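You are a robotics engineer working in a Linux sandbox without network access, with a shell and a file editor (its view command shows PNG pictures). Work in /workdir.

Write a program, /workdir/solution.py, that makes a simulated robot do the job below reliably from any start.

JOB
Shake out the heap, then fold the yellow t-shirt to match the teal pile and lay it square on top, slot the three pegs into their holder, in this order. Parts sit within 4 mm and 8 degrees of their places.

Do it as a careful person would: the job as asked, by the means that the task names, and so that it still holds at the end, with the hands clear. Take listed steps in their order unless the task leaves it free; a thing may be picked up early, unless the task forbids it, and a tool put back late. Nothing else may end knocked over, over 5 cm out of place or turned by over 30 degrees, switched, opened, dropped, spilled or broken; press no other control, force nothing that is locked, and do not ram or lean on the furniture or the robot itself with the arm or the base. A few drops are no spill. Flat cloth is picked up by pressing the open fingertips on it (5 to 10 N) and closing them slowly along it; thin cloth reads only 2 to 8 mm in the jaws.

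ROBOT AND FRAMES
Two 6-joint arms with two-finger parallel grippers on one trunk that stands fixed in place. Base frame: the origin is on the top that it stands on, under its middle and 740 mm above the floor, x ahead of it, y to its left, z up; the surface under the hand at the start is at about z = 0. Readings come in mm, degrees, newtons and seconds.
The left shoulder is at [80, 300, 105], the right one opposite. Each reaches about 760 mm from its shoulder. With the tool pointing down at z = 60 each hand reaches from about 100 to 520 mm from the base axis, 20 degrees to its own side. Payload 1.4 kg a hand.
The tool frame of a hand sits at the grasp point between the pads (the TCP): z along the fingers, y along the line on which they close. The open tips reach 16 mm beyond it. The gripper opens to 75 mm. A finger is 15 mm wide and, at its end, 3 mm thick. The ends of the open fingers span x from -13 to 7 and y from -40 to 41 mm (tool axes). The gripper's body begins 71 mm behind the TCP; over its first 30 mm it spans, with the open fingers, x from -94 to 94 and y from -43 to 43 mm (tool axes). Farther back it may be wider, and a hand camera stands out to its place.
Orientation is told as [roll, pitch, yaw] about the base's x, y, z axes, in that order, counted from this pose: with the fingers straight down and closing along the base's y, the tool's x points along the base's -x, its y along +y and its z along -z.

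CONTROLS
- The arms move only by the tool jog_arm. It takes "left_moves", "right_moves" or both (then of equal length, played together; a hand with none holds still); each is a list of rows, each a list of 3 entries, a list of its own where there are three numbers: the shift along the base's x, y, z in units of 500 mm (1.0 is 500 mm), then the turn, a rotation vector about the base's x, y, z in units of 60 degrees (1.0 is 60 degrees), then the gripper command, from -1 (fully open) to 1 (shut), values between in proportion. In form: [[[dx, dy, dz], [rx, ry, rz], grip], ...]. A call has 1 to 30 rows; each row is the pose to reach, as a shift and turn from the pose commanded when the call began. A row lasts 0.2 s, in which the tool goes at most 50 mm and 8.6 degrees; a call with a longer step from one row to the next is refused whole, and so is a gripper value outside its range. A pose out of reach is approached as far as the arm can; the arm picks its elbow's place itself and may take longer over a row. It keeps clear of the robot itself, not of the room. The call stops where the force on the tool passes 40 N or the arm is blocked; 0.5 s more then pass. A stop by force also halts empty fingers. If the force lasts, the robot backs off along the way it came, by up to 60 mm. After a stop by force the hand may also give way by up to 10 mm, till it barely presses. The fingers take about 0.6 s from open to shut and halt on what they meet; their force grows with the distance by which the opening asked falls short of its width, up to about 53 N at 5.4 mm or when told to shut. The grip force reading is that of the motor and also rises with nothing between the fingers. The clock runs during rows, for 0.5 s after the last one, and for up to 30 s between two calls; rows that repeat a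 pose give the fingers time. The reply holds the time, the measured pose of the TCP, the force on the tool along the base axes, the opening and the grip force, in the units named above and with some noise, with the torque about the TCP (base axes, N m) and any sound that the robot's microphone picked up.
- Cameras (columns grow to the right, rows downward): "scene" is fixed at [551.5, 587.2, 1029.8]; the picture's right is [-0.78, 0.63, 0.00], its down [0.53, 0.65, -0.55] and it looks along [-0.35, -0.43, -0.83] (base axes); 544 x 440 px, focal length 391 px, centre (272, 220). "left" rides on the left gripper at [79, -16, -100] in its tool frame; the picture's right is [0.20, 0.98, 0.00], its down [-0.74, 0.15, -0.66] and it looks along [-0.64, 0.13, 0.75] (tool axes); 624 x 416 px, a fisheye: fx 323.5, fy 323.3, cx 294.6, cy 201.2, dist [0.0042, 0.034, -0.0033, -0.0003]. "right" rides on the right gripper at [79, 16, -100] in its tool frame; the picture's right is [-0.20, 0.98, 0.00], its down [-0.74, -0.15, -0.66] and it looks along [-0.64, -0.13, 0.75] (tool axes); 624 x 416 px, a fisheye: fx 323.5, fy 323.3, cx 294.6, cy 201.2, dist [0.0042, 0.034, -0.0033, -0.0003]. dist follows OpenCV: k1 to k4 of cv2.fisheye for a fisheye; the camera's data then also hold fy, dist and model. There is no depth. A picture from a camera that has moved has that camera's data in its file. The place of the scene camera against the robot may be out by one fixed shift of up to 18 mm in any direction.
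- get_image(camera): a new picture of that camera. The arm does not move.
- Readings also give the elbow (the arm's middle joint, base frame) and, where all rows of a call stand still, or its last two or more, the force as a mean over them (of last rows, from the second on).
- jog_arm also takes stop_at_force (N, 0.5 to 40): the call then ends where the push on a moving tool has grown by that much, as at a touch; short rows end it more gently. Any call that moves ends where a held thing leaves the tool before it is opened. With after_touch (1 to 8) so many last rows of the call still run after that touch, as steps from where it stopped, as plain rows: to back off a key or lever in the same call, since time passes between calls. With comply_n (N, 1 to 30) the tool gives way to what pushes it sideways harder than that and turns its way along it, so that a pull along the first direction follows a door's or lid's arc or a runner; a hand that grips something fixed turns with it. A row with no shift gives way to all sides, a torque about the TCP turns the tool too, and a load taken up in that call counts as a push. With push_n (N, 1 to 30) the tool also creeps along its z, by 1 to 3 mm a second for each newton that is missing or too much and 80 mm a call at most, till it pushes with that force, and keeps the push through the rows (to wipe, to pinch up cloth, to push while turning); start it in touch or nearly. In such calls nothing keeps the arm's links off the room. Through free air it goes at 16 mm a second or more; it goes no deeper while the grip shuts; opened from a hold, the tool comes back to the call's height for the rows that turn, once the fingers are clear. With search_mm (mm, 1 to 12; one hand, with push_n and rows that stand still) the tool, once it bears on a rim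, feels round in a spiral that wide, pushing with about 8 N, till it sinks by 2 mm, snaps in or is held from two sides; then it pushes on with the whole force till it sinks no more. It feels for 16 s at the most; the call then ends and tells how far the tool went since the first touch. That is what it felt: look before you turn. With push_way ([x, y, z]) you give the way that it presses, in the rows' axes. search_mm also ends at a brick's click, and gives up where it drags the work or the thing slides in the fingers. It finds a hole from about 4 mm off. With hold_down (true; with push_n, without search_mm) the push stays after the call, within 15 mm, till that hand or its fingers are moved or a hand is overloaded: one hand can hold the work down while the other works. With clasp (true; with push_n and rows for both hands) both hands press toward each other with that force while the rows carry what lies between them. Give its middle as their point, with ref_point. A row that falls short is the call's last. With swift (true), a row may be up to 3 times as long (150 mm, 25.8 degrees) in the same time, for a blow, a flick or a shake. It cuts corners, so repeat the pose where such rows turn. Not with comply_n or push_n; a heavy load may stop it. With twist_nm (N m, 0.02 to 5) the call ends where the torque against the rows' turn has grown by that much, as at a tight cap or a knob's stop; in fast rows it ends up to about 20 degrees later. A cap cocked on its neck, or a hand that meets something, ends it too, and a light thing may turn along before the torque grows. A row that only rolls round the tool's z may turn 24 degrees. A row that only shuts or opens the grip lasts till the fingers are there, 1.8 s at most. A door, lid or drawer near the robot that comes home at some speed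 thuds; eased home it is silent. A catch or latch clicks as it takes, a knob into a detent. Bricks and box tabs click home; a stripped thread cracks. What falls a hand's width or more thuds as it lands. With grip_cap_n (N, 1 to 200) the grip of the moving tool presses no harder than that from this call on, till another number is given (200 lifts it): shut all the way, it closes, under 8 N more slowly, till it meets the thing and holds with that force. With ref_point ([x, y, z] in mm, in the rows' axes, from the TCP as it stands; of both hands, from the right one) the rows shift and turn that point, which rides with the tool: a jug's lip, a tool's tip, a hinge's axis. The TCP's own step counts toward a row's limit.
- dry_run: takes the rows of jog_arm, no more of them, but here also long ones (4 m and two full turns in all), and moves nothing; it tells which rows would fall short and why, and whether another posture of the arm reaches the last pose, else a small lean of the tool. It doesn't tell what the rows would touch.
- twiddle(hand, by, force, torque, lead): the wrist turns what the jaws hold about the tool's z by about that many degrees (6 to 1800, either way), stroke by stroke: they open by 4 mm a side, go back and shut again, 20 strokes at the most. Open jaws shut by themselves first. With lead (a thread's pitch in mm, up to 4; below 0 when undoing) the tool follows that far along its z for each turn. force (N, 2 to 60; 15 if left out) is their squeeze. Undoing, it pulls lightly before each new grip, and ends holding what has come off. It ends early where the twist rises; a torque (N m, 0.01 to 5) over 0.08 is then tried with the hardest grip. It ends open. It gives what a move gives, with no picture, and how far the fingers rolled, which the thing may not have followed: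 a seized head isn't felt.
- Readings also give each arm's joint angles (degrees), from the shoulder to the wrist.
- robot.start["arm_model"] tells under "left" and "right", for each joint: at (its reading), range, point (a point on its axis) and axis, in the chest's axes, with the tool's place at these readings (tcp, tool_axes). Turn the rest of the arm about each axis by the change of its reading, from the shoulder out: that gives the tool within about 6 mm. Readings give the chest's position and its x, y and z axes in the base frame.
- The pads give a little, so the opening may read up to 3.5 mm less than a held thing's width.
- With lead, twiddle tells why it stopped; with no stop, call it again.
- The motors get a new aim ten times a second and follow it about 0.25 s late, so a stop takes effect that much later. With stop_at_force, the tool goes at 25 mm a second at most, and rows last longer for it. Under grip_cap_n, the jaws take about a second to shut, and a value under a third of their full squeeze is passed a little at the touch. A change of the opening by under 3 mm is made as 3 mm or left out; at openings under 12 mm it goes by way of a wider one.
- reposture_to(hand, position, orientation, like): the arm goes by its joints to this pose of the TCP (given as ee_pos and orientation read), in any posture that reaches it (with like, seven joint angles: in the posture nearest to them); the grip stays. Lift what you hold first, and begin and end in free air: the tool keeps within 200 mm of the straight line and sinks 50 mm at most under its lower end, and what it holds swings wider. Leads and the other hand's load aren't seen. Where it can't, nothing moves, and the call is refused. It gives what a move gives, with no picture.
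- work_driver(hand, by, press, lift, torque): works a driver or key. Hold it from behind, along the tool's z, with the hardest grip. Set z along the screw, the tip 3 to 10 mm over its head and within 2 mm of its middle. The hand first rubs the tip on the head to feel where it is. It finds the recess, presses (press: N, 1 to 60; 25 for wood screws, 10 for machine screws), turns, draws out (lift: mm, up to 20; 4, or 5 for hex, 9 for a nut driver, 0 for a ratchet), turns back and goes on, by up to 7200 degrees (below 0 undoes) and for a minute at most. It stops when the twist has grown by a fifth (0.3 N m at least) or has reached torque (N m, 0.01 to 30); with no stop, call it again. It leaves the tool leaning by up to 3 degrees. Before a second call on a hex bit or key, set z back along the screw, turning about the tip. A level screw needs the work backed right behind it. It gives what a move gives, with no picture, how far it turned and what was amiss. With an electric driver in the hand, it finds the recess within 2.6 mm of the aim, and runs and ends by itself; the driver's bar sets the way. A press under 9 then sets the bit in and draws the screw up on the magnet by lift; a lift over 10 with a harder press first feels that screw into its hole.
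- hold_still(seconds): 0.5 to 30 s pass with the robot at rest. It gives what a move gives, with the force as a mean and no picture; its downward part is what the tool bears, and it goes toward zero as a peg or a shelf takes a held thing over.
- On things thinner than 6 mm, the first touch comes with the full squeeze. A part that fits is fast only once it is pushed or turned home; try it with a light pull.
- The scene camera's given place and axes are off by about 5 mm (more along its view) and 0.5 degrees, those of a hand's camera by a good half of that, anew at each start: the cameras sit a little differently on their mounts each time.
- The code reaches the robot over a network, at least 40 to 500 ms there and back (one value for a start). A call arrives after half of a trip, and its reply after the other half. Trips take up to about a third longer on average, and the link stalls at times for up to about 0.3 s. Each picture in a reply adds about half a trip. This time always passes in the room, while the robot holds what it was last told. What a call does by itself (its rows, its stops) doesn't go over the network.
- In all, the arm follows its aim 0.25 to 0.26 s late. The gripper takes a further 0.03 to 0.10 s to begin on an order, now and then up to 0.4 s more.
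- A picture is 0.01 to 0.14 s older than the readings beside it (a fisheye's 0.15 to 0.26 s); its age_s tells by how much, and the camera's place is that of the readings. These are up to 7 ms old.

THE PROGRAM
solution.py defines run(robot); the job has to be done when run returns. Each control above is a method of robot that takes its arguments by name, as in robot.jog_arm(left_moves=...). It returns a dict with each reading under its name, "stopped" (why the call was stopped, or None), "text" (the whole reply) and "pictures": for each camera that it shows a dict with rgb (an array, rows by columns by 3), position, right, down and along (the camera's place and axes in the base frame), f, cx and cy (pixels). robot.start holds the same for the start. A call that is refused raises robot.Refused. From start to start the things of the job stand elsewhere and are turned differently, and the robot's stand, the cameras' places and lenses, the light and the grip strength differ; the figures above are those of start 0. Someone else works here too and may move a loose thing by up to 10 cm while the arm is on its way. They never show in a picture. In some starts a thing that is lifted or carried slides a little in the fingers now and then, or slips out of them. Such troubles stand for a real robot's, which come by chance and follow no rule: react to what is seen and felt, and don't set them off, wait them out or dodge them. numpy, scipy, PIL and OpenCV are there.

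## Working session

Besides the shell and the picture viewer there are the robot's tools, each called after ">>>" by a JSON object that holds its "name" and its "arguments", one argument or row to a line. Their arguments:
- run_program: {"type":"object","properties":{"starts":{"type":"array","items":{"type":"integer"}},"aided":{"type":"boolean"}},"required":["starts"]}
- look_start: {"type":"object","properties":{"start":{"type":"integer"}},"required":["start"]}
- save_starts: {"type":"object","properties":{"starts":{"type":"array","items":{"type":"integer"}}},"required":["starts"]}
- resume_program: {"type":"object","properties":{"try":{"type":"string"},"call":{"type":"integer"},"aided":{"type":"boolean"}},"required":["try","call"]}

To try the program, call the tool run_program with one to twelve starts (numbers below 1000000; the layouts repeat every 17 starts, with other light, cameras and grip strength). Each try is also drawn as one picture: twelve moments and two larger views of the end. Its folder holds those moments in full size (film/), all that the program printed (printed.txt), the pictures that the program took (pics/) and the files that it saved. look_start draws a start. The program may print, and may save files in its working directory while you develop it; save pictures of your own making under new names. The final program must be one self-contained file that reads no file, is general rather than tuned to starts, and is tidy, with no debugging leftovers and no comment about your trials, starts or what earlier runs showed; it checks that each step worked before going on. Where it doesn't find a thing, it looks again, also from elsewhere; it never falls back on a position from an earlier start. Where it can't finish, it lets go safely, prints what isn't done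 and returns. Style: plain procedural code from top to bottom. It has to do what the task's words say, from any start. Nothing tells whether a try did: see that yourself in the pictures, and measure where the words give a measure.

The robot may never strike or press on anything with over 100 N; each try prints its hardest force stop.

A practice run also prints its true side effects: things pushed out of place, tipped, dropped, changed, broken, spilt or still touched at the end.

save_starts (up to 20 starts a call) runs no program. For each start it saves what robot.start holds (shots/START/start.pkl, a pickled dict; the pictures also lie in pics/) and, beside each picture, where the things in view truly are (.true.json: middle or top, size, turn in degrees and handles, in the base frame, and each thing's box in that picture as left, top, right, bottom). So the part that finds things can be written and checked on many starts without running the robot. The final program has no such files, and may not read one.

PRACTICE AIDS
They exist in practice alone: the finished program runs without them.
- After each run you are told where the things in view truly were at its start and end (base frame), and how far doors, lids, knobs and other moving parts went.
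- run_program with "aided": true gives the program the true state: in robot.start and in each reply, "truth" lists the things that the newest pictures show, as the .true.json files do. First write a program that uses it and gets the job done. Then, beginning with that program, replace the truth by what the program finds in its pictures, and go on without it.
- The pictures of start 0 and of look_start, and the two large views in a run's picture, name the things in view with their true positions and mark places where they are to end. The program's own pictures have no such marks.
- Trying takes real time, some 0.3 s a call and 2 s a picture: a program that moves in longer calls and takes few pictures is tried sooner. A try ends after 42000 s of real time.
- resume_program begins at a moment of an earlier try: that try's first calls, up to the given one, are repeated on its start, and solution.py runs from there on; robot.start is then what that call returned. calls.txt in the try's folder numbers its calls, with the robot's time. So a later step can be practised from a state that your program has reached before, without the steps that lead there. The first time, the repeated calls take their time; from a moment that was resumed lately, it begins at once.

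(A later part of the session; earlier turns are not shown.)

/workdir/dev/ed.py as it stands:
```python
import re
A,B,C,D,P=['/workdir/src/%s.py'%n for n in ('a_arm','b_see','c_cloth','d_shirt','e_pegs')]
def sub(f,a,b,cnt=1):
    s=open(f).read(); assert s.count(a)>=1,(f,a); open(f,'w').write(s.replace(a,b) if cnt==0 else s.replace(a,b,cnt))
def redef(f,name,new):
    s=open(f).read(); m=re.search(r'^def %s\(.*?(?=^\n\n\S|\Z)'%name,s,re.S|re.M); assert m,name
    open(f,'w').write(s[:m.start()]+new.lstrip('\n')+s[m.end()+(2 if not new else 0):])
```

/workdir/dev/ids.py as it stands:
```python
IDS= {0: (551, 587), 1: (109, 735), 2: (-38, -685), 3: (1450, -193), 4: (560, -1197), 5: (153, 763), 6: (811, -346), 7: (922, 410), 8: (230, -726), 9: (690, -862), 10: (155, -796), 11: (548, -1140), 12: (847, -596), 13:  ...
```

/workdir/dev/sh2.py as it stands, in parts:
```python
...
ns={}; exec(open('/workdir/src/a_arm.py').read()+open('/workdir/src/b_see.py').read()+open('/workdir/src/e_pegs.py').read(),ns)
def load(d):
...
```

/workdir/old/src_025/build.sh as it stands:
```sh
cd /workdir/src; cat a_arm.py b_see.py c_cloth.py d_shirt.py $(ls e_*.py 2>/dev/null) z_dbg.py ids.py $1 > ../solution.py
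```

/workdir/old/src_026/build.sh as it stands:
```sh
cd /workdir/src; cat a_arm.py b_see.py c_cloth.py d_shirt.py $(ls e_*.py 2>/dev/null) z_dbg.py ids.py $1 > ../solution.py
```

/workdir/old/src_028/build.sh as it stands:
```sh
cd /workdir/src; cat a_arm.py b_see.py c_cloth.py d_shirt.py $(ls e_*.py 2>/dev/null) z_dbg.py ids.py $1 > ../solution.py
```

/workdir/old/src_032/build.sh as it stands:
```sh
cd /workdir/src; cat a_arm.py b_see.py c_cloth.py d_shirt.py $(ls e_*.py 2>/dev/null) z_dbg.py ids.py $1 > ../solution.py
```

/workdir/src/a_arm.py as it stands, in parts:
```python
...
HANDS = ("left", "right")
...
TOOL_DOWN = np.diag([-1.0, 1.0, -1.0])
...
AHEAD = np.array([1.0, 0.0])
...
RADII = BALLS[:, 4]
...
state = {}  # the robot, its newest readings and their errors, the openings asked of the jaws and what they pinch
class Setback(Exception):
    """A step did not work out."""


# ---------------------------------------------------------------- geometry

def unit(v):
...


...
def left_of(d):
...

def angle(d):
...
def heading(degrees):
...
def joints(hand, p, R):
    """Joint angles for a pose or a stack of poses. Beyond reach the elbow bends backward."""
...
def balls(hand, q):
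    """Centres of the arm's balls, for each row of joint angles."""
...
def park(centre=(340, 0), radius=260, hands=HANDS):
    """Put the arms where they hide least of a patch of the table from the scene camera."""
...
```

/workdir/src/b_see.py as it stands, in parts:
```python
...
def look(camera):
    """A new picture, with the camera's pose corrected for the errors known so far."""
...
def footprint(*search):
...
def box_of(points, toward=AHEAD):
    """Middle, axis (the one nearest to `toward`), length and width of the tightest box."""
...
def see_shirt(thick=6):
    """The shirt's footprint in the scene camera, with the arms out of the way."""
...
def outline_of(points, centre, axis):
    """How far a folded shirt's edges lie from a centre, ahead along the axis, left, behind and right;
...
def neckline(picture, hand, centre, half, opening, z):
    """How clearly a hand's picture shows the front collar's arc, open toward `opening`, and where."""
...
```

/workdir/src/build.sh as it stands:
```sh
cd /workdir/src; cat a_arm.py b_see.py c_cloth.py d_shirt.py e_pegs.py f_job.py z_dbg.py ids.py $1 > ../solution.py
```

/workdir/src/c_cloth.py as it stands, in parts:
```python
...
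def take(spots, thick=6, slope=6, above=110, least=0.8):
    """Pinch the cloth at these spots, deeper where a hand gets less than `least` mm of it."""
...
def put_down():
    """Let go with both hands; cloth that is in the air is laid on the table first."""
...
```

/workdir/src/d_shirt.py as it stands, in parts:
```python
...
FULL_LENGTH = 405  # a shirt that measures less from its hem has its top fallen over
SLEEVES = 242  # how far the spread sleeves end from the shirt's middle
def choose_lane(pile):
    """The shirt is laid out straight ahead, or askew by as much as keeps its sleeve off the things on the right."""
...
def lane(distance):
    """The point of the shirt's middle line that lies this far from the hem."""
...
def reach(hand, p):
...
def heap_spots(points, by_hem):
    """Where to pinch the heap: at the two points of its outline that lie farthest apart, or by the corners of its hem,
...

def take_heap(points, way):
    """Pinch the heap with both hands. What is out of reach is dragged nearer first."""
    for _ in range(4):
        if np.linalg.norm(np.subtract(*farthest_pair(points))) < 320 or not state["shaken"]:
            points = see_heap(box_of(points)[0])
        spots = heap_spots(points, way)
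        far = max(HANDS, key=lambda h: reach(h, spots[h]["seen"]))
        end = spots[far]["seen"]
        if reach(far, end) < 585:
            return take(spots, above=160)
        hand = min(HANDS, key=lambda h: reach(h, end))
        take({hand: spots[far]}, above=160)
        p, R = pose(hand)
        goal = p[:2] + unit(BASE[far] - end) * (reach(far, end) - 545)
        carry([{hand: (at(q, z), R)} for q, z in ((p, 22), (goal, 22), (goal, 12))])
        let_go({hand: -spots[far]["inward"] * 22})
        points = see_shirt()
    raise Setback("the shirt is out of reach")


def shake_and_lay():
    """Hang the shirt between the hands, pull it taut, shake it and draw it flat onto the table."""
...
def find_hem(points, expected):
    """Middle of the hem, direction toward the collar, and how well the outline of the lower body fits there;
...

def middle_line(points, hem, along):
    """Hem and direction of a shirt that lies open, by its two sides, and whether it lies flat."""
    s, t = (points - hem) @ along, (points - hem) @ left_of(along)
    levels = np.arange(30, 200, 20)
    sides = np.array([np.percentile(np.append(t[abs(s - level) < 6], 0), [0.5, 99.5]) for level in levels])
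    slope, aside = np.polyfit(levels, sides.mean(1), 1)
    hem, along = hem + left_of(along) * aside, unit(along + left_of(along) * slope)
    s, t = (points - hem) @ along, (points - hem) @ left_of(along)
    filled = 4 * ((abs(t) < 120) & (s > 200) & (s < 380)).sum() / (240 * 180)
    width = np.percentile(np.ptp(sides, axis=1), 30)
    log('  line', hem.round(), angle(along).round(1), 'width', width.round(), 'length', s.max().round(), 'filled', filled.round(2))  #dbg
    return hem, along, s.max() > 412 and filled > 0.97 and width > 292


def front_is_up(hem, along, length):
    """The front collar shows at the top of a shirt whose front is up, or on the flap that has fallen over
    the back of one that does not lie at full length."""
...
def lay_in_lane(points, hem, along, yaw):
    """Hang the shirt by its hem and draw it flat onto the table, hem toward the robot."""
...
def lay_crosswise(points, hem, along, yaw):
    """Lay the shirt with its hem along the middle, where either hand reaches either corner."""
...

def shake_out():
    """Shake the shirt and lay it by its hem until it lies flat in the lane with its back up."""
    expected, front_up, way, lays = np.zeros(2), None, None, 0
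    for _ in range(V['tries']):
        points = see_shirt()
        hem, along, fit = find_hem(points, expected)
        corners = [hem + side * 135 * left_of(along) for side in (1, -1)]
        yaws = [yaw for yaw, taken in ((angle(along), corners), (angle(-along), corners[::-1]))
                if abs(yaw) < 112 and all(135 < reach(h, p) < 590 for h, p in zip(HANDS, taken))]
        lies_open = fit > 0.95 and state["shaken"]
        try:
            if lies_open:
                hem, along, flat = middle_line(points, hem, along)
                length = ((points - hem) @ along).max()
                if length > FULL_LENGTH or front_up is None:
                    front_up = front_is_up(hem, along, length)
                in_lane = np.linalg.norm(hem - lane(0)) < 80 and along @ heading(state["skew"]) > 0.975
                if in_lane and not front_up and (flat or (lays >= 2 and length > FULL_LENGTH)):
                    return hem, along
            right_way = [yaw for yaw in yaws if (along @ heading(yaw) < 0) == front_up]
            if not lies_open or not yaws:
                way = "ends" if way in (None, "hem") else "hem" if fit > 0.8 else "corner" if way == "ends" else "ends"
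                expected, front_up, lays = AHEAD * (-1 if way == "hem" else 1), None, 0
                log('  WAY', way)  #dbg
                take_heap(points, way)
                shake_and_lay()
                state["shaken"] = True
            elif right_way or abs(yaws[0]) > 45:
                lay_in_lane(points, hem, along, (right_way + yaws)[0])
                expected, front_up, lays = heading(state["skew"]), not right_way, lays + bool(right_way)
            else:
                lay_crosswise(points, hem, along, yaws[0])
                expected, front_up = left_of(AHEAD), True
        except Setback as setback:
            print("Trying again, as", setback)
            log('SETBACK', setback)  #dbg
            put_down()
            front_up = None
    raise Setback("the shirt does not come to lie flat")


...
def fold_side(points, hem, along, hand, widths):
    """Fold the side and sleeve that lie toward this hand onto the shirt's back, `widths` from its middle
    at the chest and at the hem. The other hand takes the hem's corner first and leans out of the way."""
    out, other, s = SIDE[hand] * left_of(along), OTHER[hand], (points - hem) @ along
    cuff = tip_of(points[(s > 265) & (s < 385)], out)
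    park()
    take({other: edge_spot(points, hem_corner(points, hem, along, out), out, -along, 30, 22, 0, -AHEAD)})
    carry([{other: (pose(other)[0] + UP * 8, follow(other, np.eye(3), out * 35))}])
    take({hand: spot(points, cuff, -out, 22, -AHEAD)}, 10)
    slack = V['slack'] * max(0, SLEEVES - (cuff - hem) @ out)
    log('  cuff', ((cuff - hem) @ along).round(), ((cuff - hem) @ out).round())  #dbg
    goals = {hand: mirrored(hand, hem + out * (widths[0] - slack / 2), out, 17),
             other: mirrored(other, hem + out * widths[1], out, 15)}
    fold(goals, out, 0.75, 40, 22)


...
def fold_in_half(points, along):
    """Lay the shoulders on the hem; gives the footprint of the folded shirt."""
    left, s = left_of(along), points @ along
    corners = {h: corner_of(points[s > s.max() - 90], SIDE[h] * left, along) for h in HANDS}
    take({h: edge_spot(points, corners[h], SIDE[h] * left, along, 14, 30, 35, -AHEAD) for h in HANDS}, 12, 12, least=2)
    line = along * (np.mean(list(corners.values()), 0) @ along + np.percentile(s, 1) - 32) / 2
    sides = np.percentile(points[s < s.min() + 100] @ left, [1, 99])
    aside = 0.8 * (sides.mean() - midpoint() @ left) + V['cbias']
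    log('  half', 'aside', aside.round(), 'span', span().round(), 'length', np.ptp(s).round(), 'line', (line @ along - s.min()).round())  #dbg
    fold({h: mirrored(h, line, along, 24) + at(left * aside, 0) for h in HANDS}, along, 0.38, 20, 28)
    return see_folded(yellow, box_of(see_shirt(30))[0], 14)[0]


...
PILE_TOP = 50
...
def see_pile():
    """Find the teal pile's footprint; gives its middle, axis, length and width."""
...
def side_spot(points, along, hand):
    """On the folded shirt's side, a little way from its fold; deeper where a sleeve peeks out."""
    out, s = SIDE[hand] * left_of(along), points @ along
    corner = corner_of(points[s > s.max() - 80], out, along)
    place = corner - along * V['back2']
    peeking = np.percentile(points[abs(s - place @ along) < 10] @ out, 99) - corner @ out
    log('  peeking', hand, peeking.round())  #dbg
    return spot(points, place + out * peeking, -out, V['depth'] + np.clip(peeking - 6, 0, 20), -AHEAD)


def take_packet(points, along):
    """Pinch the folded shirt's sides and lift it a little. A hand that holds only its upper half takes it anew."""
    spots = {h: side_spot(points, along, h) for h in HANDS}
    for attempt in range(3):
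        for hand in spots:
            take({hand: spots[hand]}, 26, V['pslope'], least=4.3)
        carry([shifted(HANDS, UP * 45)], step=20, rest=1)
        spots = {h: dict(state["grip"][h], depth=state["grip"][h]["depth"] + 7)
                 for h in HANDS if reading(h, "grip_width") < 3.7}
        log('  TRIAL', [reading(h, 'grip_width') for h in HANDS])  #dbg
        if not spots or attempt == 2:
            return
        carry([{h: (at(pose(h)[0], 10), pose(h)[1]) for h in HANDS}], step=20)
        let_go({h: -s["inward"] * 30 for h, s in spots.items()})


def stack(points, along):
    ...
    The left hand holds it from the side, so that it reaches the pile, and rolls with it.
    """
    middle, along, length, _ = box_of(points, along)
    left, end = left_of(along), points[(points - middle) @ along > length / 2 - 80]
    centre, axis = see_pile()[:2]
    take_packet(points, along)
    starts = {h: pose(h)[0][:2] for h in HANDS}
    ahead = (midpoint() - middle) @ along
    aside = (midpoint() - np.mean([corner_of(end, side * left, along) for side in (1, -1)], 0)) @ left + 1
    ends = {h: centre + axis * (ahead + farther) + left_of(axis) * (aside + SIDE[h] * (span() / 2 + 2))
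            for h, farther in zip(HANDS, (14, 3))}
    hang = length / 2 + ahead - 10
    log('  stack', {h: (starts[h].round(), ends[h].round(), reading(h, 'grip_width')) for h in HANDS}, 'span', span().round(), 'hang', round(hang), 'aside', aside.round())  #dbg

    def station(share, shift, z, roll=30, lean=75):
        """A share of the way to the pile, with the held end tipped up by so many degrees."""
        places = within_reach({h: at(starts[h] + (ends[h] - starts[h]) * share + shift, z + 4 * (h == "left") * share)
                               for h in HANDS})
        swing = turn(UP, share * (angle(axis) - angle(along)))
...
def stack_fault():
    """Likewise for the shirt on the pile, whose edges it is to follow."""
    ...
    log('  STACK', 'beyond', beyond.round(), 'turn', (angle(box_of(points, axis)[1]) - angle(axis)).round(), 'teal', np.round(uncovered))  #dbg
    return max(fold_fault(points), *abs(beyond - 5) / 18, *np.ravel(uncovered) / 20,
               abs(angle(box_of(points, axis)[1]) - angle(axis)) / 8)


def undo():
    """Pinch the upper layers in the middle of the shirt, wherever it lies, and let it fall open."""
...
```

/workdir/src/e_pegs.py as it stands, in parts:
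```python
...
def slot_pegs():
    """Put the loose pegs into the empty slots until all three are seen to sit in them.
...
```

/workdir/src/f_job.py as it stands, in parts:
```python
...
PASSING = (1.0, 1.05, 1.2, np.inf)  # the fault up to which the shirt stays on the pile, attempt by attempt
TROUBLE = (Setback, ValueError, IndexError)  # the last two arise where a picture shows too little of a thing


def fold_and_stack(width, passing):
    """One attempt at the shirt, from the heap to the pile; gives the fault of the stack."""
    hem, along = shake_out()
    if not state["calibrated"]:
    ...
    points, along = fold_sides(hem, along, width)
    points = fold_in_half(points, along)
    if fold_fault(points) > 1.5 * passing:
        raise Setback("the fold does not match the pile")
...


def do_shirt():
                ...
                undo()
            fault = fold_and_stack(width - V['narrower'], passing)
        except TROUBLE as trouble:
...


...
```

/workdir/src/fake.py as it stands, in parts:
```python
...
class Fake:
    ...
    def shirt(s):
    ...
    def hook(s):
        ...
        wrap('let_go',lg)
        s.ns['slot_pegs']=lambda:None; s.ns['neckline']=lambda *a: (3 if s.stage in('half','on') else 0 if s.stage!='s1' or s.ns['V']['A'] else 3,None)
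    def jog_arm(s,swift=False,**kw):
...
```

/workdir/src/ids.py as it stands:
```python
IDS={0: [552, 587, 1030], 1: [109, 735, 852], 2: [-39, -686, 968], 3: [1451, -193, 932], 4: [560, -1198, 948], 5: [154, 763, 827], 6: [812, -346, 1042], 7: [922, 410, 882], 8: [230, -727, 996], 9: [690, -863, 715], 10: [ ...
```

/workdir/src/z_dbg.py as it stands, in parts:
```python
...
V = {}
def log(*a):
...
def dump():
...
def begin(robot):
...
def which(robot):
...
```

```bash
cd /workdir; cat > /tmp/nk.py <<'E'
import sys,glob; sys.path.insert(0,'/workdir/dev')
from sh2 import *
exec(''.join(open('/workdir/src/%s.py'%n).read() for n in 'c_cloth d_shirt'.split()),ns)
globals().update({k:v for k,v in ns.items() if not k.startswith('__') and k not in('load','tile','label')})
S=pickle.load(open('/tmp/stacks.pkl','rb'))
ns['in_view']=lambda picture,hand,places,z:np.ones(places.shape[:2],bool)
for d,Pp,p,P in S:
    ctr,u=box_of(P)[:2]; Q=footprint(p,deep_yellow,ctr,200,2,(58,)); m,ax,l,w=box_of(Q,u)
    sc,where=neckline(p,'right',m-ax*(l/2-65),(35,50),-ax,62)
    s=(Q-m)@ax; near=Q[s<-20]; mid=np.percentile((near-m)@left_of(ax),[1,99]).mean()
    L=load(d); k=[i for i,e in enumerate(L) if e[3]['position'] is not None and np.allclose(e[3]['position'],p['position']) and e[1]=='right'][-1]
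    E=[e for e in L[k:] if e[1]=='scene']; o=''
    if E:
        T=E[0][2]['truth']; y=[t for t in T if 'yellow' in t['name']][0]; pl=[t for e in L if e[1]=='scene' for t in e[2]['truth'] if 'teal' in t['name'] and t['centre'][2]>30][-1]
        a=heading(pl['yaw']-90); M=np.c_[a,left_of(a)]; C=(np.array(y['corners'])[:,:2]-pl['centre'][:2])@M; nk=(np.array(y['neck'][:2])-pl['centre'][:2])@M
        o='truth neck %s z %s top %s off box %.0f open %s'%(nk.round(),y['neck'][2],y['top_z'],nk[1]-(C[:,1].min()+C[:,1].max())/2,y['lies_open'])
    print(d[-12:],'score %.2f s %4.0f t %4.0f (vs near half %4.0f)'%(sc,(where-m)@ax+l/2,(where-m)@left_of(ax),(where-m)@left_of(ax)-mid),o)
E
python /tmp/nk.py
```

```text
s/033_start0 score 1.27 s   52 t    0 (vs near half   -0) truth neck [-89. -11.] z 53.0 top 91.0 off box 1 open 0.24
s/033_start1 score 1.77 s   40 t   11 (vs near half   10) truth neck [-87.  14.] z 54.0 top 96.0 off box -0 open 0.22
/033_start10 score 1.36 s   74 t    0 (vs near half    1) truth neck [-106.   -2.] z 52.0 top 90.0 off box -11 open 0.27
/033_start11 score 2.62 s   59 t  -11 (vs near half  -10) truth neck [-100.  -20.] z 52.0 top 89.0 off box -16 open 0.25
/033_start15 score 1.22 s   64 t    7 (vs near half    5) truth neck [-89.   9.] z 54.0 top 89.0 off box 13 open 0.24
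s/033_start2 score 1.59 s   62 t   11 (vs near half    9) truth neck [-99.  33.] z 51.0 top 89.0 off box 15 open 0.27
s/033_start3 score 1.09 s   81 t   25 (vs near half   25) truth neck [-78.  14.] z 52.0 top 96.0 off box 19 open 0.25
s/033_start4 score 2.17 s   40 t    9 (vs near half    8) truth neck [-104.    5.] z 51.0 top 93.0 off box 1 open 0.26
s/033_start6 score 3.29 s   72 t   44 (vs near half   46) truth neck [-100.   21.] z 57.0 top 97.0 off box 48 open 0.28
s/033_start7 score 1.47 s   75 t    5 (vs near half    5) truth neck [-99.   1.] z 51.0 top 88.0 off box 0 open 0.27
s/033_start8 score 1.73 s   60 t    8 (vs near half    5) truth neck [-93.  30.] z 54.0 top 89.0 off box 17 open 0.26
s/033_start9 score 1.62 s   57 t   10 (vs near half    9) truth neck [-107.    4.] z 51.0 top 93.0 off box 6 open 0.27
s/032_start0 score 2.62 s   61 t  -11 (vs near half  -12) truth neck [-100.   -2.] z 67.0 top 95.0 off box -7 open 0.26
s/032_start2 score 1.53 s   68 t   -2 (vs near half   -2) truth neck [-98.  -5.] z 51.0 top 92.0 off box -10 open 0.28
s/032_start3 score 1.75 s   58 t   -3 (vs near half   -2) truth neck [-100.  -17.] z 51.0 top 93.0 off box -1 open 0.26
s/032_start4 score 1.41 s   43 t  -12 (vs near half  -12) truth neck [-103.  -29.] z 57.0 top 96.0 off box -11 open 0.26
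s/032_start5 score 2.37 s   54 t   15 (vs near half   15) truth neck [-101.   26.] z 51.0 top 90.0 off box 17 open 0.26
s/032_start9 score 1.55 s   79 t   23 (vs near half   23) truth neck [-110.    5.] z 54.0 top 98.0 off box 23 open 0.31
/032_start11 score 1.87 s   62 t  -17 (vs near half  -23) truth neck [-114.   -7.] z 50.0 top 94.0 off box -16 open 0.3
/032_start12 score 1.50 s   66 t   16 (vs near half   14) truth neck [-100.   26.] z 51.0 top 91.0 off box 19 open 0.27
/032_start13 score 1.28 s   55 t    5 (vs near half    6) truth neck [-78.  15.] z 57.0 top 96.0 off box 15 open 0.24
/032_start14 score 1.60 s   77 t   -3 (vs near half   -2) truth neck [-106.    4.] z 51.0 top 91.0 off box 3 open 0.28
```

```bash
cd /workdir; cp -r src old/src_033; python - <<'E'
import sys; sys.path.insert(0,'dev')
from ed import *
F='/workdir/src/f_job.py'
sub(A,'''    """A step did not work out."""
''','''    """A step did not work out."""


TROUBLE = (Setback, ValueError, IndexError)  # the last two arise where a picture shows too little of a thing
''')
sub(F,'''TROUBLE = (Setback, ValueError, IndexError)  # the last two arise where a picture shows too little of a thing
''','')
sub(P,'except Setback as setback:','except TROUBLE as setback:')
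sub(D,'def take_heap(points, way):','def take_heap(points, by_hem):')
sub(D,'spots = heap_spots(points, way)','spots = heap_spots(points, by_hem)')
redef(D,'middle_line','''
def middle_line(points, hem, along):
    """Hem, direction and width of a shirt that lies open, by its two sides."""
    s, t = (points - hem) @ along, (points - hem) @ left_of(along)
    levels = np.arange(30, 200, 20)
    sides = np.array([np.percentile(np.append(t[abs(s - level) < 6], 0), [0.5, 99.5]) for level in levels])
    slope, aside = np.polyfit(levels, sides.mean(1), 1)
    return hem + left_of(along) * aside, unit(along + left_of(along) * slope), np.percentile(np.ptp(sides, axis=1), 30)


def lies_flat(points, hem, along, width):
    s, t = (points - hem) @ along, (points - hem) @ left_of(along)
    filled = 4 * ((abs(t) < 120) & (s > 200) & (s < 380)).sum() / (240 * 180)
    log('  flat?', 'filled', filled.round(2))  #dbg
    return s.max() > 418 and filled > 0.97 and width > 292
''')
redef(D,'shake_out','''
def shake_out():
    """Shake the shirt and lay it by its hem until it lies flat in the lane with its back up."""
    expected, front_up, by_hem, lays = np.zeros(2), None, False, 0
    for _ in range(12):
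        points = see_shirt()
        hem, along, fit = find_hem(points, expected)
        hem, along, width = middle_line(points, hem, along)
        length = ((points - hem) @ along).max()
        log('  line', hem.round(), angle(along).round(1), 'width', width.round(), 'length', length.round())  #dbg
        corners = [hem + side * 135 * left_of(along) for side in (1, -1)]
        yaws = [yaw for yaw, taken in ((angle(along), corners), (angle(-along), corners[::-1]))
                if abs(yaw) < 112 and all(135 < reach(h, p) < 590 for h, p in zip(HANDS, taken))]
        try:
            if not (state["shaken"] and fit > 0.95 and width > 283 and yaws):
                log('  WAY', 'hem' if by_hem else 'ends')  #dbg
                take_heap(points, by_hem)
                shake_and_lay()
                expected, front_up, by_hem, lays = -AHEAD if by_hem else AHEAD, None, not by_hem, 0
                state["shaken"] = True
                continue
            by_hem = False
            if length > FULL_LENGTH or front_up is None:
                front_up = front_is_up(hem, along, length)
            in_lane = np.linalg.norm(hem - lane(0)) < 80 and along @ heading(state["skew"]) > 0.975
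            if in_lane and not front_up and (lies_flat(points, hem, along, width) or lays > 1 and length > FULL_LENGTH):
                return hem, along
            right_way = [yaw for yaw in yaws if (along @ heading(yaw) < 0) == front_up]
            if right_way or abs(yaws[0]) > 45:
                lay_in_lane(points, hem, along, (right_way + yaws)[0])
                expected, front_up, lays = heading(state["skew"]), not right_way, lays + bool(right_way)
            else:
                lay_crosswise(points, hem, along, yaws[0])
                expected, front_up = left_of(AHEAD), True
        except TROUBLE as trouble:
            print("Trying again, as", trouble)
            log('SETBACK', repr(trouble))  #dbg
            put_down()
            front_up, by_hem = None, False
    raise Setback("the shirt does not come to lie flat")
''')
sub(D,"slack = V['slack'] * max(0, SLEEVES - (cuff - hem) @ out)","slack = max(0, SLEEVES - (cuff - hem) @ out) / 8  # a bunched sleeve stretches as it is folded over")
sub(D,"(widths[0] - slack / 2)","(widths[0] - slack)")
sub(D," + V['cbias']","")
sub(D,"np.percentile(s, 1) - 32)","np.percentile(s, 1) - 38)")
sub(D,'''"""Lay the shoulders on the hem; gives the footprint of the folded shirt."""''','''"""Lay the shoulders on the hem; gives the footprint of the folded shirt and its picture."""''')
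sub(D,"box_of(see_shirt(30))[0], 14)[0]","box_of(see_shirt(30))[0], 14)")
sub(D,"V['back2']","62"); sub(D,"V['depth']","34"); sub(D,"V['pslope']","15")
sub(D,'"grip_width") < 3.7}','"grip_width") < 4.35}')
sub(D,"for side in (1, -1)], 0)) @ left + 1","for side in (1, -1)], 0)) @ left - 2")
sub(D,"zip(HANDS, (14, 3))","zip(HANDS, (12, 1))")
redef(D,'fold_fault','''
def fold_fault(points, picture, z):
    """How far a folded shirt is from the size and square shape of the pile, with its collar in the middle on top;
    up to 1 passes as neat. Loose cloth looks a little larger than the pressed pile."""
    middle, axis, length, width = box_of(points)
    larger = np.subtract((length, width), box_of(state["pile"])[2:])
    shown, collar = neckline(picture, "right", middle - axis * (length / 2 - 65), (35, 50), -axis, z)
    log('  FOLD', middle.round(), angle(axis).round(1), length.round(), width.round(), 'larger', larger.round(), 'out', outline_of(points, middle, axis)[1].round(), 'fill', (4 * len(points) / length / width).round(2), 'collar', round(float(shown), 2), ((collar - middle) @ left_of(axis)).round())  #dbg
    return max(*abs(larger - 9) / 20, *outline_of(points, middle, axis)[1] / 15,
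               (0.9 - 4 * len(points) / length / width) / 0.06,
               abs((collar - middle) @ left_of(axis)) / 25, 2 * (shown < 0.7))
''')
sub(D,"return max(fold_fault(points), *abs(beyond - 5) / 18,","return max(fold_fault(points, picture, PILE_TOP + 12), *abs(beyond - 5) / 19,")
sub(F,'''    points = fold_in_half(points, along)
    if fold_fault(points) > 1.5 * passing:''','''    points, picture = fold_in_half(points, along)
    if fold_fault(points, picture, 18) > 1.5 * passing:''')
sub(F,"width - V['narrower']","width - 14")
E
grep -n "V\[" src/[a-f]_*.py | grep -v dbg
cat > /tmp/nk2.py <<'E'
import sys,glob; sys.path.insert(0,'/workdir/dev')
from sh2 import *
exec(''.join(open('/workdir/src/%s.py'%n).read() for n in 'c_cloth d_shirt'.split()),ns)
globals().update({k:v for k,v in ns.items() if not k.startswith('__') and k not in('load','tile','label')})
ns['in_view']=lambda picture,hand,places,z:np.ones(places.shape[:2],bool)
out=[]; ns['log']=lambda *a:out.append(' '.join(map(str,a[3:] if 'FOLD' in a[0] else a[1:])))
S=pickle.load(open('/tmp/stacks.pkl','rb'))
for d,Pp,p,P in S:
    state['pile']=P; out.clear(); ns['look_down']=lambda *a,**k:p
    f2=stack_fault(); o=' | '.join(out); out.clear()
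    E=[e for e in load(d) if 'fold_in_half.see_folded' in e[0]]; f1=''
    if E:
        q=E[0][3]; Q=footprint(q,yellow,(210,0),200,2,(14,)); f1='%.2f %s'%(fold_fault(Q,q,18),out[0].split('collar')[1])
    print(d[-12:],'%.2f'%f2,o,' || table',f1)
E
python /tmp/nk2.py
```

```text
s/033_start0 0.76 beyond [ 3. -8. -9.  9.] turn 0.0 teal [] | 218.0 186.0 larger [-1.  7.] out [ 2.  2. 11.  9.] fill 0.87 collar 1.27 0.0  || table 0.82  0.92 -1.0
s/033_start1 1.27 beyond [  4.   2.  -6. -19.] turn 1.0 teal [[ -13. -162.   -3.   19.]] | 212.0 170.0 larger [-4. -8.] out [1. 4. 6. 7.] fill 0.89 collar 1.77 11.0  || table 1.03  1.43 12.0
/033_start10 0.86 beyond [-10.  18.  10.   5.] turn 1.0 teal [] | 221.0 204.0 larger [ 5. 26.] out [ 2.  2. 11.  7.] fill 0.89 collar 1.36 0.0  || table 0.60  1.23 -15.0
/033_start11 0.75 beyond [-0. -2.  2.  8.] turn 4.0 teal [] | 223.0 183.0 larger [5. 4.] out [ 2.  3. 11.  2.] fill 0.9 collar 2.62 -11.0  || table 0.61  1.11 -10.0
/033_start15 0.65 beyond [ 4.  1. -6. -4.] turn 0.0 teal [] | 212.0 182.0 larger [-4.  4.] out [0. 2. 5. 8.] fill 0.91 collar 1.22 7.0  || table 0.94  1.05 7.0
s/033_start2 1.05 beyond [ 11.  25.  -2. -13.] turn 0.0 teal [] | 226.0 194.0 larger [ 8. 16.] out [2. 2. 6. 4.] fill 0.9 collar 1.59 11.0  || table 0.46  0.87 -0.0
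s/033_start3 1.00 beyond [ 15.   3. -13.  13.] turn 1.0 teal [] | 216.0 197.0 larger [-2. 20.] out [3. 2. 4. 3.] fill 0.92 collar 1.09 25.0  || table 0.84  1.14 21.0
s/033_start4 0.57 beyond [-2.  4.  8.  4.] turn 2.0 teal [] | 223.0 195.0 larger [ 5. 15.] out [2. 2. 7. 9.] fill 0.88 collar 2.17 9.0  || table 0.56  1.05 14.0
s/033_start6 1.76 beyond [-13.  -1.  13.  22.] turn 7.0 teal [] | 213.0 215.0 larger [-7. 36.] out [ 4. 10.  6.  2.] fill 0.86 collar 3.29 44.0  || table 0.96  1.4 24.0
s/033_start7 0.68 beyond [ 4. 11. -2.  4.] turn 4.0 teal [] | 221.0 201.0 larger [ 3. 23.] out [2. 4. 7. 5.] fill 0.88 collar 1.47 5.0  || table 0.84  1.3 9.0
s/033_start8 0.87 beyond [  9.  14.  -6. -10.] turn -2.0 teal [] | 220.0 195.0 larger [ 4. 16.] out [ 3.  1.  8. 13.] fill 0.87 collar 1.73 8.0  || table 0.73  0.96 18.0
s/033_start9 1.10 beyond [-1.  8.  8. 14.] turn 2.0 teal [] | 226.0 210.0 larger [ 8. 31.] out [5. 6. 5. 7.] fill 0.87 collar 1.62 10.0  || table 0.68  0.72 16.0
s/032_start0 1.02 beyond [-11.   8.  -0.  14.] turn -6.0 teal [] | 211.0 208.0 larger [-6. 29.] out [7. 2. 7. 7.] fill 0.84 collar 2.62 -11.0  || table 0.95  1.29 -7.0
s/032_start2 0.77 beyond [11. 17. -4. -3.] turn 4.0 teal [] | 227.0 202.0 larger [ 7. 24.] out [4. 8. 4. 2.] fill 0.89 collar 1.53 -2.0  || table 1.33  1.14 -20.0
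s/032_start3 0.81 beyond [ 5. -1.  3. 13.] turn 2.0 teal [] | 227.0 201.0 larger [ 9. 24.] out [5. 7. 7. 6.] fill 0.85 collar 1.75 -3.0  || table 0.81  1.15 -14.0
s/032_start4 1.52 beyond [-21.   1.   4.  22.] turn 5.0 teal [[  22.   -6. -180.  -87.]] | 215.0 212.0 larger [-6. 32.] out [10. 10. 11.  1.] fill 0.81 collar 1.41 -12.0  || table 0.59  2.47 -1.0
s/032_start5 0.60 beyond [ 3. 10.  2. -6.] turn 1.0 teal [] | 221.0 184.0 larger [7. 8.] out [2. 2. 9. 2.] fill 0.91 collar 2.37 15.0  || table 0.83  0.86 15.0
s/032_start9 1.62 beyond [14.  5.  9. 24.] turn 1.0 teal [] | 240.0 219.0 larger [23. 41.] out [1. 9. 7. 6.] fill 0.84 collar 1.55 23.0  || table 1.73  1.2 8.0
/032_start11 2.28 beyond [-25.  15.  12.  26.] turn -9.0 teal [[  24.  -41. -202.  -27.]] | 211.0 234.0 larger [-8. 55.] out [ 2.  4. 15. 10.] fill 0.83 collar 1.87 -17.0  || table 0.92  1.07 -6.0
/032_start12 0.72 beyond [ 8. 10.  1. -3.] turn -2.0 teal [] | 227.0 192.0 larger [12. 17.] out [ 2.  1.  9. 11.] fill 0.89 collar 1.5 16.0  || table 0.85  1.19 17.0
/032_start13 1.29 beyond [ 13.   1. -20.  -5.] turn 1.0 teal [] | 215.0 188.0 larger [-3. 10.] out [ 1. 13. 11.  5.] fill 0.86 collar 1.28 5.0  || table 0.73  1.8 -4.0
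/032_start14 1.18 beyond [ 1. 16.  7. 11.] turn 2.0 teal [] | 225.0 209.0 larger [ 9. 33.] out [3. 6. 7. 4.] fill 0.89 collar 1.6 -3.0  || table 0.85  1.29 -8.0
```

```bash
cd /workdir; python - <<'E'
import sys; sys.path.insert(0,'dev')
from ed import *
sub(D,"/ 25, 2 * (shown < 0.7))","/ 25, 1.4 * (shown < 0.7))")
E
cat > src/job34.py <<'E'
class Late(Exception): pass
def job():
    centre, _, _, width = see_pile()
    choose_lane(centre)
    for attempt in range(2):
        try:
            if attempt or V['mess']: undo()
            fold_and_stack(width - 14, 1.05 if not attempt and not V['mess'] else np.inf)
            break
        except TROUBLE as e:
            log('FAILED', repr(e)); print('FAILED', e); look('scene'); put_down()
            if time.time() - state['t0'] > 6000: break
    park(state['pile'].mean(0), 200); look('scene')
    V['pegs'] = 1
    slot_pegs(); log('PEGS DONE'); print('pegs done')
    park(); look('scene')
_see = see_shirt
def see_shirt(*a):
    if time.time() - state['t0'] > (9000 if not a else 11000): raise Late()
    return _see(*a)
def run(robot):
    begin(robot); V.update(VAR[which(robot)]); log(V)
    try: job()
    except (*TROUBLE, Late) as e: log('STOPPED', repr(e)); print('STOPPED', repr(e)); park(); look('scene')
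    finally: dump()
VAR = {i: dict(trace=0, pegs=0, mess=i in (17, 18, 21, 29, 30, 33, 5, 9)) for i in IDS}
E
cat src/ids.py | cut -c1-300; sh src/build.sh job34.py; python src/fake.py 2 25 17 2>&1 | tail -12; grep -E "WAY|FAULT|FAILED|STOPPED|SETBACK" /tmp/fk/log.txt
```

```text
IDS={0: [552, 587, 1030], 1: [109, 735, 852], 2: [-39, -686, 968], 3: [1451, -193, 932], 4: [560, -1198, 948], 5: [154, 763, 827], 6: [812, -346, 1042], 7: [922, 410, 882], 8: [230, -727, 996], 9: [690, -863, 715], 10: [156, -796, 928], 11: [548, -1141, 1030], 12: [847, -596, 752], 13: [-128, -809, 
    try: job()
         ~~~^^
  File "/workdir/solution.py", line 1789, in job
    fold_and_stack(width - 14, 1.05 if not attempt and not V['mess'] else np.inf)
    ~~~~~~~~~~~~~~^^^^^^^^^^^^^^^^^^^^^^^^^^^^^^^^^^^^^^^^^^^^^^^^^^^^^^^^^^^^^^^
  File "/workdir/solution.py", line 1699, in fold_and_stack
    if fold_fault(points, picture, 18) > 1.5 * passing:
       ~~~~~~~~~~^^^^^^^^^^^^^^^^^^^^^
  File "/workdir/solution.py", line 1272, in fold_fault
    log('  FOLD', middle.round(), angle(axis).round(1), length.round(), width.round(), 'larger', larger.round(), 'out', outline_of(points, middle, axis)[1].round(), 'fill', (4 * len(points) / length / width).round(2), 'collar', round(float(shown), 2), ((collar - middle) @ left_of(axis)).round())  #dbg
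                                                                                                                                                                                                                                                              ~~~~~~~^~~~~~~~
TypeError: unsupported operand type(s) for -: 'NoneType' and 'float'
  WAY ends
```

```bash
cd /workdir; sed -i "s/or s.ns\['V'\]\['A'\] else 3,None)/or s.ns['V']['A'] else 3,a[2])/" src/fake.py; python src/fake.py 2 25 17 2>&1 | tail -12; grep -E "WAY|FAULT|FAILED|STOPPED|SETBACK" /tmp/fk/log.txt
```

```text
pegs done
calibration errors [ 0 -1  0] [ 0 -1  0] [-1  0  0] [ 0 -1  0] [0 0 0] [-1 -1  0] [-2 -1  1] [ 0  0 -1] [ 0  0 -1] [0 0 0] [ 0  0 -1] [0 1 0] [0 1 1] [0 0 0]
END 2 300.5 cpu 18 bad [] gap [(85.5, 41, 43, 110), (164.5, 26, 67, 110), (232.0, 26, 243, 47), (234.7, 20, 63, 61), (276.7, 19, 70, 89)]
pegs done
calibration errors [0 0 3] [0 0 4] [0 0 4] [0 0 4] [-1  0  1] [1 0 3] [1 1 4] [-1  0  0] [0 0 1] [-1 -1  0] [-1  0  0] [ 0 -1  0] [-1  0  0] [0 1 0]
END 25 267.4 cpu 16 bad [] gap [(145.7, 27, 129, 62), (202.3, 20, 68, 65), (207.0, 27, 66, 59)]
pegs done
calibration errors [-1 -1 -2] [-1  0 -2] [-1  0 -2] [ 0  0 -2] [-1  0 -2] [-1  0 -1] [-1  0 -3] [-2  2 -2] [-3  1 -3] [-2 -1 -2] [-2  2 -3] [-1  0 -1] [-2  1 -1] [ 1  2 -2]
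END 17 302.0 cpu 16 bad [] gap [(69.4, 26, 157, 109), (95.4, 22, 131, 100), (98.9, 26, 123, 112), (239.3, -41, 69, 54)]
  WAY ends
  FAULT 0.52
```

```bash
cd /workdir; grep -B8 -A8 -E " t 239.3" /tmp/fk/log.txt | cut -c1-200
```

```text
    right [555.  -36.4  64.8] err [ 0.  1. -0.] [13.2, -38.8, 32.3] F [-0.5, -0.2, 0.3] w 44.960938099506706
  refine left [547. 154.] guess [0. 0.] shift [-2.  0.] agreed 0.97
    snap 6
  refine right [569. -29.] guess [0. 0.] shift [5. 5.] agreed 0.97
    snap 3
#158 fold_and_stack.fold_in_half.take t 236.6 wall 13  ['']
    left [538.5 141.   10.1] err [-0. -0. -0.] [-10.42, -18.61, -26.63] F [-0.6, 0.6, -0.3] w 44.970397657710166
    right [566.5 -15.7  12.4] err [ 0.  0. -0.] [13.17, -39.39, 32.12] F [-0.5, -0.2, 0.3] w 44.960938099506706
#159 fold_and_stack.fold_in_half.take t 239.3 wall 13  ['']
    left [527.8 121.8   5.4] err [-0. -0.  0.] [-10.35, -18.71, -26.63] F [-0.6, 0.6, -0.3] w 3.9
    right [552.1   1.    7.7] err [-0.  0. -0.] [13.34, -39.41, 32.02] F [-0.5, -0.2, 0.3] w 3.9
  half aside -3.0 span 123.0 length 440.0 line 197.0
  fold left start [528. 122.   5.] goal [147.  73.  24.]
  fold right start [552.   1.   8.] goal [152. -50.  24.]
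#160 fold_and_stack.fold_in_half.fold t 245.4 wall 14  ['']
    left [146.3  73.9  23.8] err [-0.  1. -0.] [7.9, -1.76, -136.28] F [-0.6, 0.6, -0.3] w 3.9
    right [150.2 -50.9  24.3] err [-1. -1.  0.] [4.4, -35.12, 138.96] F [-0.5, -0.2, 0.3] w 3.9
```

```bash
cd /workdir; cat > /tmp/g.py <<'E'
import sys,pickle,numpy as np,warnings,re,glob; warnings.simplefilter('ignore')
ns={}; exec(''.join(open('/workdir/src/%s.py'%n).read() for n in 'a_arm'.split()),ns); globals().update(ns)
def G(pl,ol,pr,orr):
    B=[balls(h,joints(h,np.array(p),Rot.from_euler('xyz',o,degrees=True).as_matrix()@TOOL_DOWN))[0] for h,p,o in(('left',pl,ol),('right',pr,orr))]
    D=np.linalg.norm(B[0][:,None]-B[1],axis=-1)-RADII[:,None]-RADII; i=np.unravel_index(D.argmin(),D.shape); return round(D.min()),tuple(map(int,i))
print(G([527.8,121.8,5.4],[-10.35,-18.71,-26.63],[552.1,1,7.7],[13.34,-39.41,32.02]))
print(G([538.5,141,10.1],[-10.35,-18.71,-26.63],[566.5,-15.7,12.4],[13.34,-39.41,32.02]))
for d in sorted(glob.glob('runs/03[23]_*')):
    T=open(d+'/log.txt').read()
    m=re.findall(r'fold_in_half.take[^\n]*\n +left \[([^\]]*)\] err \[[^\]]*\] (\[[^\]]*\]).*\n +right \[([^\]]*)\] err \[[^\]]*\] (\[[^\]]*\]).*\n  half',T)
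    for a,b,c,e in m: f=lambda s:[float(x) for x in s.split()]; print(d,f(a),b,f(c),e,G(f(a),eval(b),f(c),eval(e)))
E
python /tmp/g.py
```

```text
(42, (11, 11))
(77, (11, 11))
runs/032_start0 [486.2, 177.9, 0.8] [-11.0, -9.1, -21.3] [548.3, 57.2, 7.7] [13.2, -43.9, 40.3] (49, (11, 11))
runs/032_start1 [568.8, 50.1, 3.1] [-11.7, -35.5, -31.6] [548.6, -66.3, 1.2] [13.1, -27.1, 26.4] (40, (11, 11))
runs/032_start11 [527.8, 64.6, 6.1] [-10.2, -26.5, -27.1] [533.6, -48.4, -0.3] [14.6, -38.9, 34.6] (43, (11, 11))
runs/032_start12 [517.3, 183.3, 4.3] [-12.4, -16.7, -18.4] [547.0, 65.6, 5.2] [14.2, -43.8, 38.4] (57, (11, 11))
runs/032_start13 [556.9, 60.1, -0.4] [-12.9, -31.3, -24.3] [558.5, -45.9, -0.6] [17.6, -38.5, 28.9] (47, (11, 11))
runs/032_start14 [532.4, 128.0, 4.1] [-12.0, -24.6, -25.3] [522.8, 11.0, -0.9] [14.4, -37.0, 32.0] (51, (11, 11))
runs/032_start2 [554.0, 64.2, 1.3] [-14.3, -31.7, -26.6] [556.8, -61.2, -0.9] [15.7, -32.9, 27.0] (59, (11, 11))
runs/032_start3 [529.0, 72.4, 2.4] [-15.4, -24.0, -22.6] [555.5, -33.8, 5.1] [16.4, -46.2, 31.6] (55, (11, 11))
runs/032_start5 [547.2, 46.5, 1.9] [-14.2, -33.5, -29.4] [526.6, -68.7, -0.2] [13.8, -30.8, 25.5] (47, (11, 11))
runs/032_start9 [534.0, 57.9, -0.0] [-13.4, -23.5, -26.7] [528.0, -54.5, 2.8] [15.3, -35.3, 30.2] (45, (11, 11))
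runs/033_start0 [514.9, 144.9, 3.6] [-11.5, -16.6, -20.7] [545.2, 44.3, 9.4] [14.6, -46.0, 40.7] (44, (11, 11))
runs/033_start10 [529.5, 78.2, -2.8] [-10.9, -25.1, -29.7] [545.4, -38.8, 4.3] [14.9, -31.9, 27.4] (37, (11, 11))
runs/033_start11 [524.4, 66.9, 3.3] [-8.8, -25.5, -28.8] [544.2, -33.6, 0.6] [15.5, -47.6, 34.6] (39, (11, 11))
runs/033_start15 [548.7, 80.3, 0.7] [-11.2, -29.4, -26.7] [558.4, -21.4, 4.9] [14.5, -38.6, 33.8] (34, (11, 11))
runs/033_start2 [532.9, 89.5, -2.7] [-14.1, -24.8, -21.5] [543.1, -28.6, -2.8] [16.8, -35.2, 30.5] (52, (11, 11))
runs/033_start3 [542.9, 53.8, 4.2] [-17.2, -31.1, -27.9] [550.5, -64.3, 6.1] [13.4, -32.5, 29.2] (52, (11, 11))
runs/033_start4 [555.2, 6.6, -1.3] [-11.7, -34.7, -32.4] [543.6, -109.7, 1.7] [10.9, -29.3, 27.3] (38, (11, 11))
runs/033_start6 [531.0, 80.5, 4.9] [-11.3, -30.2, -27.9] [531.2, -9.8, -1.0] [19.6, -37.6, 27.3] (29, (11, 11))
runs/033_start7 [538.8, 52.5, 4.2] [-11.9, -32.8, -29.8] [541.6, -65.5, 6.1] [12.2, -31.5, 28.7] (42, (11, 11))
runs/033_start8 [545.4, 61.0, -1.1] [-13.9, -34.5, -27.0] [543.3, -38.3, 7.2] [13.9, -39.5, 28.4] (41, (11, 11))
runs/033_start9 [539.4, 46.2, -0.1] [-15.0, -24.8, -22.4] [529.5, -52.1, 4.4] [15.6, -39.3, 25.8] (47, (11, 11))
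```

```bash
cd /workdir; sed -i 's/dict(trace=0, pegs=0, mess/dict(trace=1, pegs=0, mess/' src/job34.py; sh src/build.sh job34.py; python src/fake.py 17 2>&1 | tail -1; grep -A16 -E "^  half aside" /tmp/fk/log.txt | cut -c1-330; sed -i 's/dict(trace=1, pegs=0, mess/dict(trace=0, pegs=0, mess/' src/job34.py; grep -h -E "fold_in_half.fold.*(meet|reach|blocked|force)" runs/03[23]_*/log.txt | cut -c1-300
```

```text
END 17 302.0 cpu 16 bad [] gap [(69.4, 26, 157, 109), (95.4, 22, 131, 100), (98.9, 26, 123, 112), (239.3, -41, 69, 54)]
  half aside -3.0 span 123.0 length 440.0 line 197.0
  fold left start [528. 122.   5.] goal [147.  73.  24.]
  fold right start [552.   1.   8.] goal [152. -50.  24.]
    plan fold_and_stack.fold_in_half.fold 0.14 l p[518 121  32] q[-17  47  56  62 -15  12] x[-0.8  0.5 -0.3] z[ 0.2 -0.3 -0.9] s0 ex3 r p[542   0  35] q[ 25  54  49  50  25 -11] x[-0.7 -0.5 -0.5] z[ 0.2  0.6 -0.8] s0 ex19
    plan fold_and_stack.fold_in_half.fold 0.03 l p[491 117  56] q[-15  36  71  55 -26  19] x[-0.8  0.5 -0.4] z[ 0.1 -0.5 -0.9] s0 ex4 r p[514  -4  60] q[ 28  48  51  56  20 -17] x[-0.6 -0.6 -0.5] z[ 0.2  0.5 -0.8] s0 ex2
    plan fold_and_stack.fold_in_half.fold 0.09 l p[449 112  76] q[-14  23  89  47 -35  30] x[-0.6  0.6 -0.6] z[ 0.1 -0.6 -0.8] s0 ex7 r p[470 -10  81] q[ 27  37  67  52  29 -28] x[-0.4 -0.7 -0.6] z[ 0.1  0.6 -0.8] s0 ex7
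    plan fold_and_stack.fold_in_half.fold 0.12 l p[396 105  91] q[-14  10 107  40 -44  43] x[-0.4  0.6 -0.7] z[ 0.1 -0.7 -0.7] s0 ex5 r p[414 -17  96] q[ 26  24  87  46  41 -42] x[-0.2 -0.7 -0.7] z[-0.   0.7 -0.7] s0 ex7
    plan fold_and_stack.fold_in_half.fold 0.08 l p[337  98  98] q[-17  -4 122  36 -47  54] x[-0.1  0.6 -0.8] z[ 0.1 -0.8 -0.6] s0 ex3 r p[352 -24 103] q[ 28  10 105  40  46 -55] x[ 0.  -0.6 -0.8] z[-0.1  0.8 -0.6] s0 ex5
    plan fold_and_stack.fold_in_half.fold 0.03 l p[278  90  97] q[-24 -17 133  35 -46  63] x[ 0.2  0.6 -0.8] z[ 0.  -0.8 -0.6] s0 ex1 r p[290 -32 101] q[ 32  -3 120  38  46 -68] x[ 0.3 -0.6 -0.8] z[-0.1  0.8 -0.6] s0 ex3
    plan fold_and_stack.fold_in_half.fold 0.03 l p[225  83  87] q[-35 -16 129  49 -38  75] x[ 0.4  0.7 -0.6] z[-0.2 -0.6 -0.7] s0 ex2 r p[234 -39  91] q[ 40 -14 130  37  41 -77] x[ 0.5 -0.5 -0.7] z[-0.2  0.7 -0.7] s0 ex1
    plan fold_and_stack.fold_in_half.fold 0.03 l p[183  78  71] q[-49 -13 127  56 -29  78] x[ 0.6  0.6 -0.5] z[-0.3 -0.4 -0.9] s0 ex2 r p[190 -45  73] q[ 52 -15 130  45  30 -84] x[ 0.7 -0.5 -0.5] z[-0.2  0.5 -0.8] s0 ex1
    plan fold_and_stack.fold_in_half.fold 0.41 l p[156  74  49] q[-62  -8 126  56 -19  72] x[ 0.7  0.7 -0.3] z[-0.2 -0.2 -0.9] s0 ex5 r p[161 -49  50] q[ 80 -11 131  46  -6 -74] x[ 0.9 -0.5  0. ] z[ 0.1  0.2 -1. ] s1 ex16
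    plan fold_and_stack.fold_in_half.fold 1.05 l p[147  73  24] q[-77  -7 131  48   0  57] x[ 0.7  0.7 -0.1] z[ 0.  -0.1 -1. ] s4 ex6 r p[152 -50  24] q[ 55   7 119  60  34 -87] x[ 0.6 -0.6 -0.6] z[-0.5  0.3 -0.8] s1 ex37
#160 fold_and_stack.fold_in_half.fold t 245.4 wall 14  ['']
    left [146.3  73.9  23.8] err [-0.  1. -0.] [7.9, -1.76, -136.28] F [-0.6, 0.6, -0.3] w 3.9
    right [150.2 -50.9  24.3] err [-1. -1.  0.] [4.4, -35.12, 138.96] F [-0.5, -0.2, 0.3] w 3.9
    plan fold_and_stack.fold_in_half.fold 0.19 l p[128  95  29] q[-77  -5 127  57  -4  51] x[ 0.6  0.8 -0.1] z[-0.1 -0.  -1. ] s1 ex6 r p[137 -76  29] q[ 50   7 121  66  40 -88] x[ 0.5 -0.6 -0.6] z[-0.6  0.3 -0.7] s0 ex10
```

```bash
cd /workdir; sh src/build.sh job34.py; tail -2 solution.py
```

```text
    finally: dump()
VAR = {i: dict(trace=0, pegs=0, mess=i in (17, 18, 21, 29, 30, 33, 5, 9)) for i in IDS}
```

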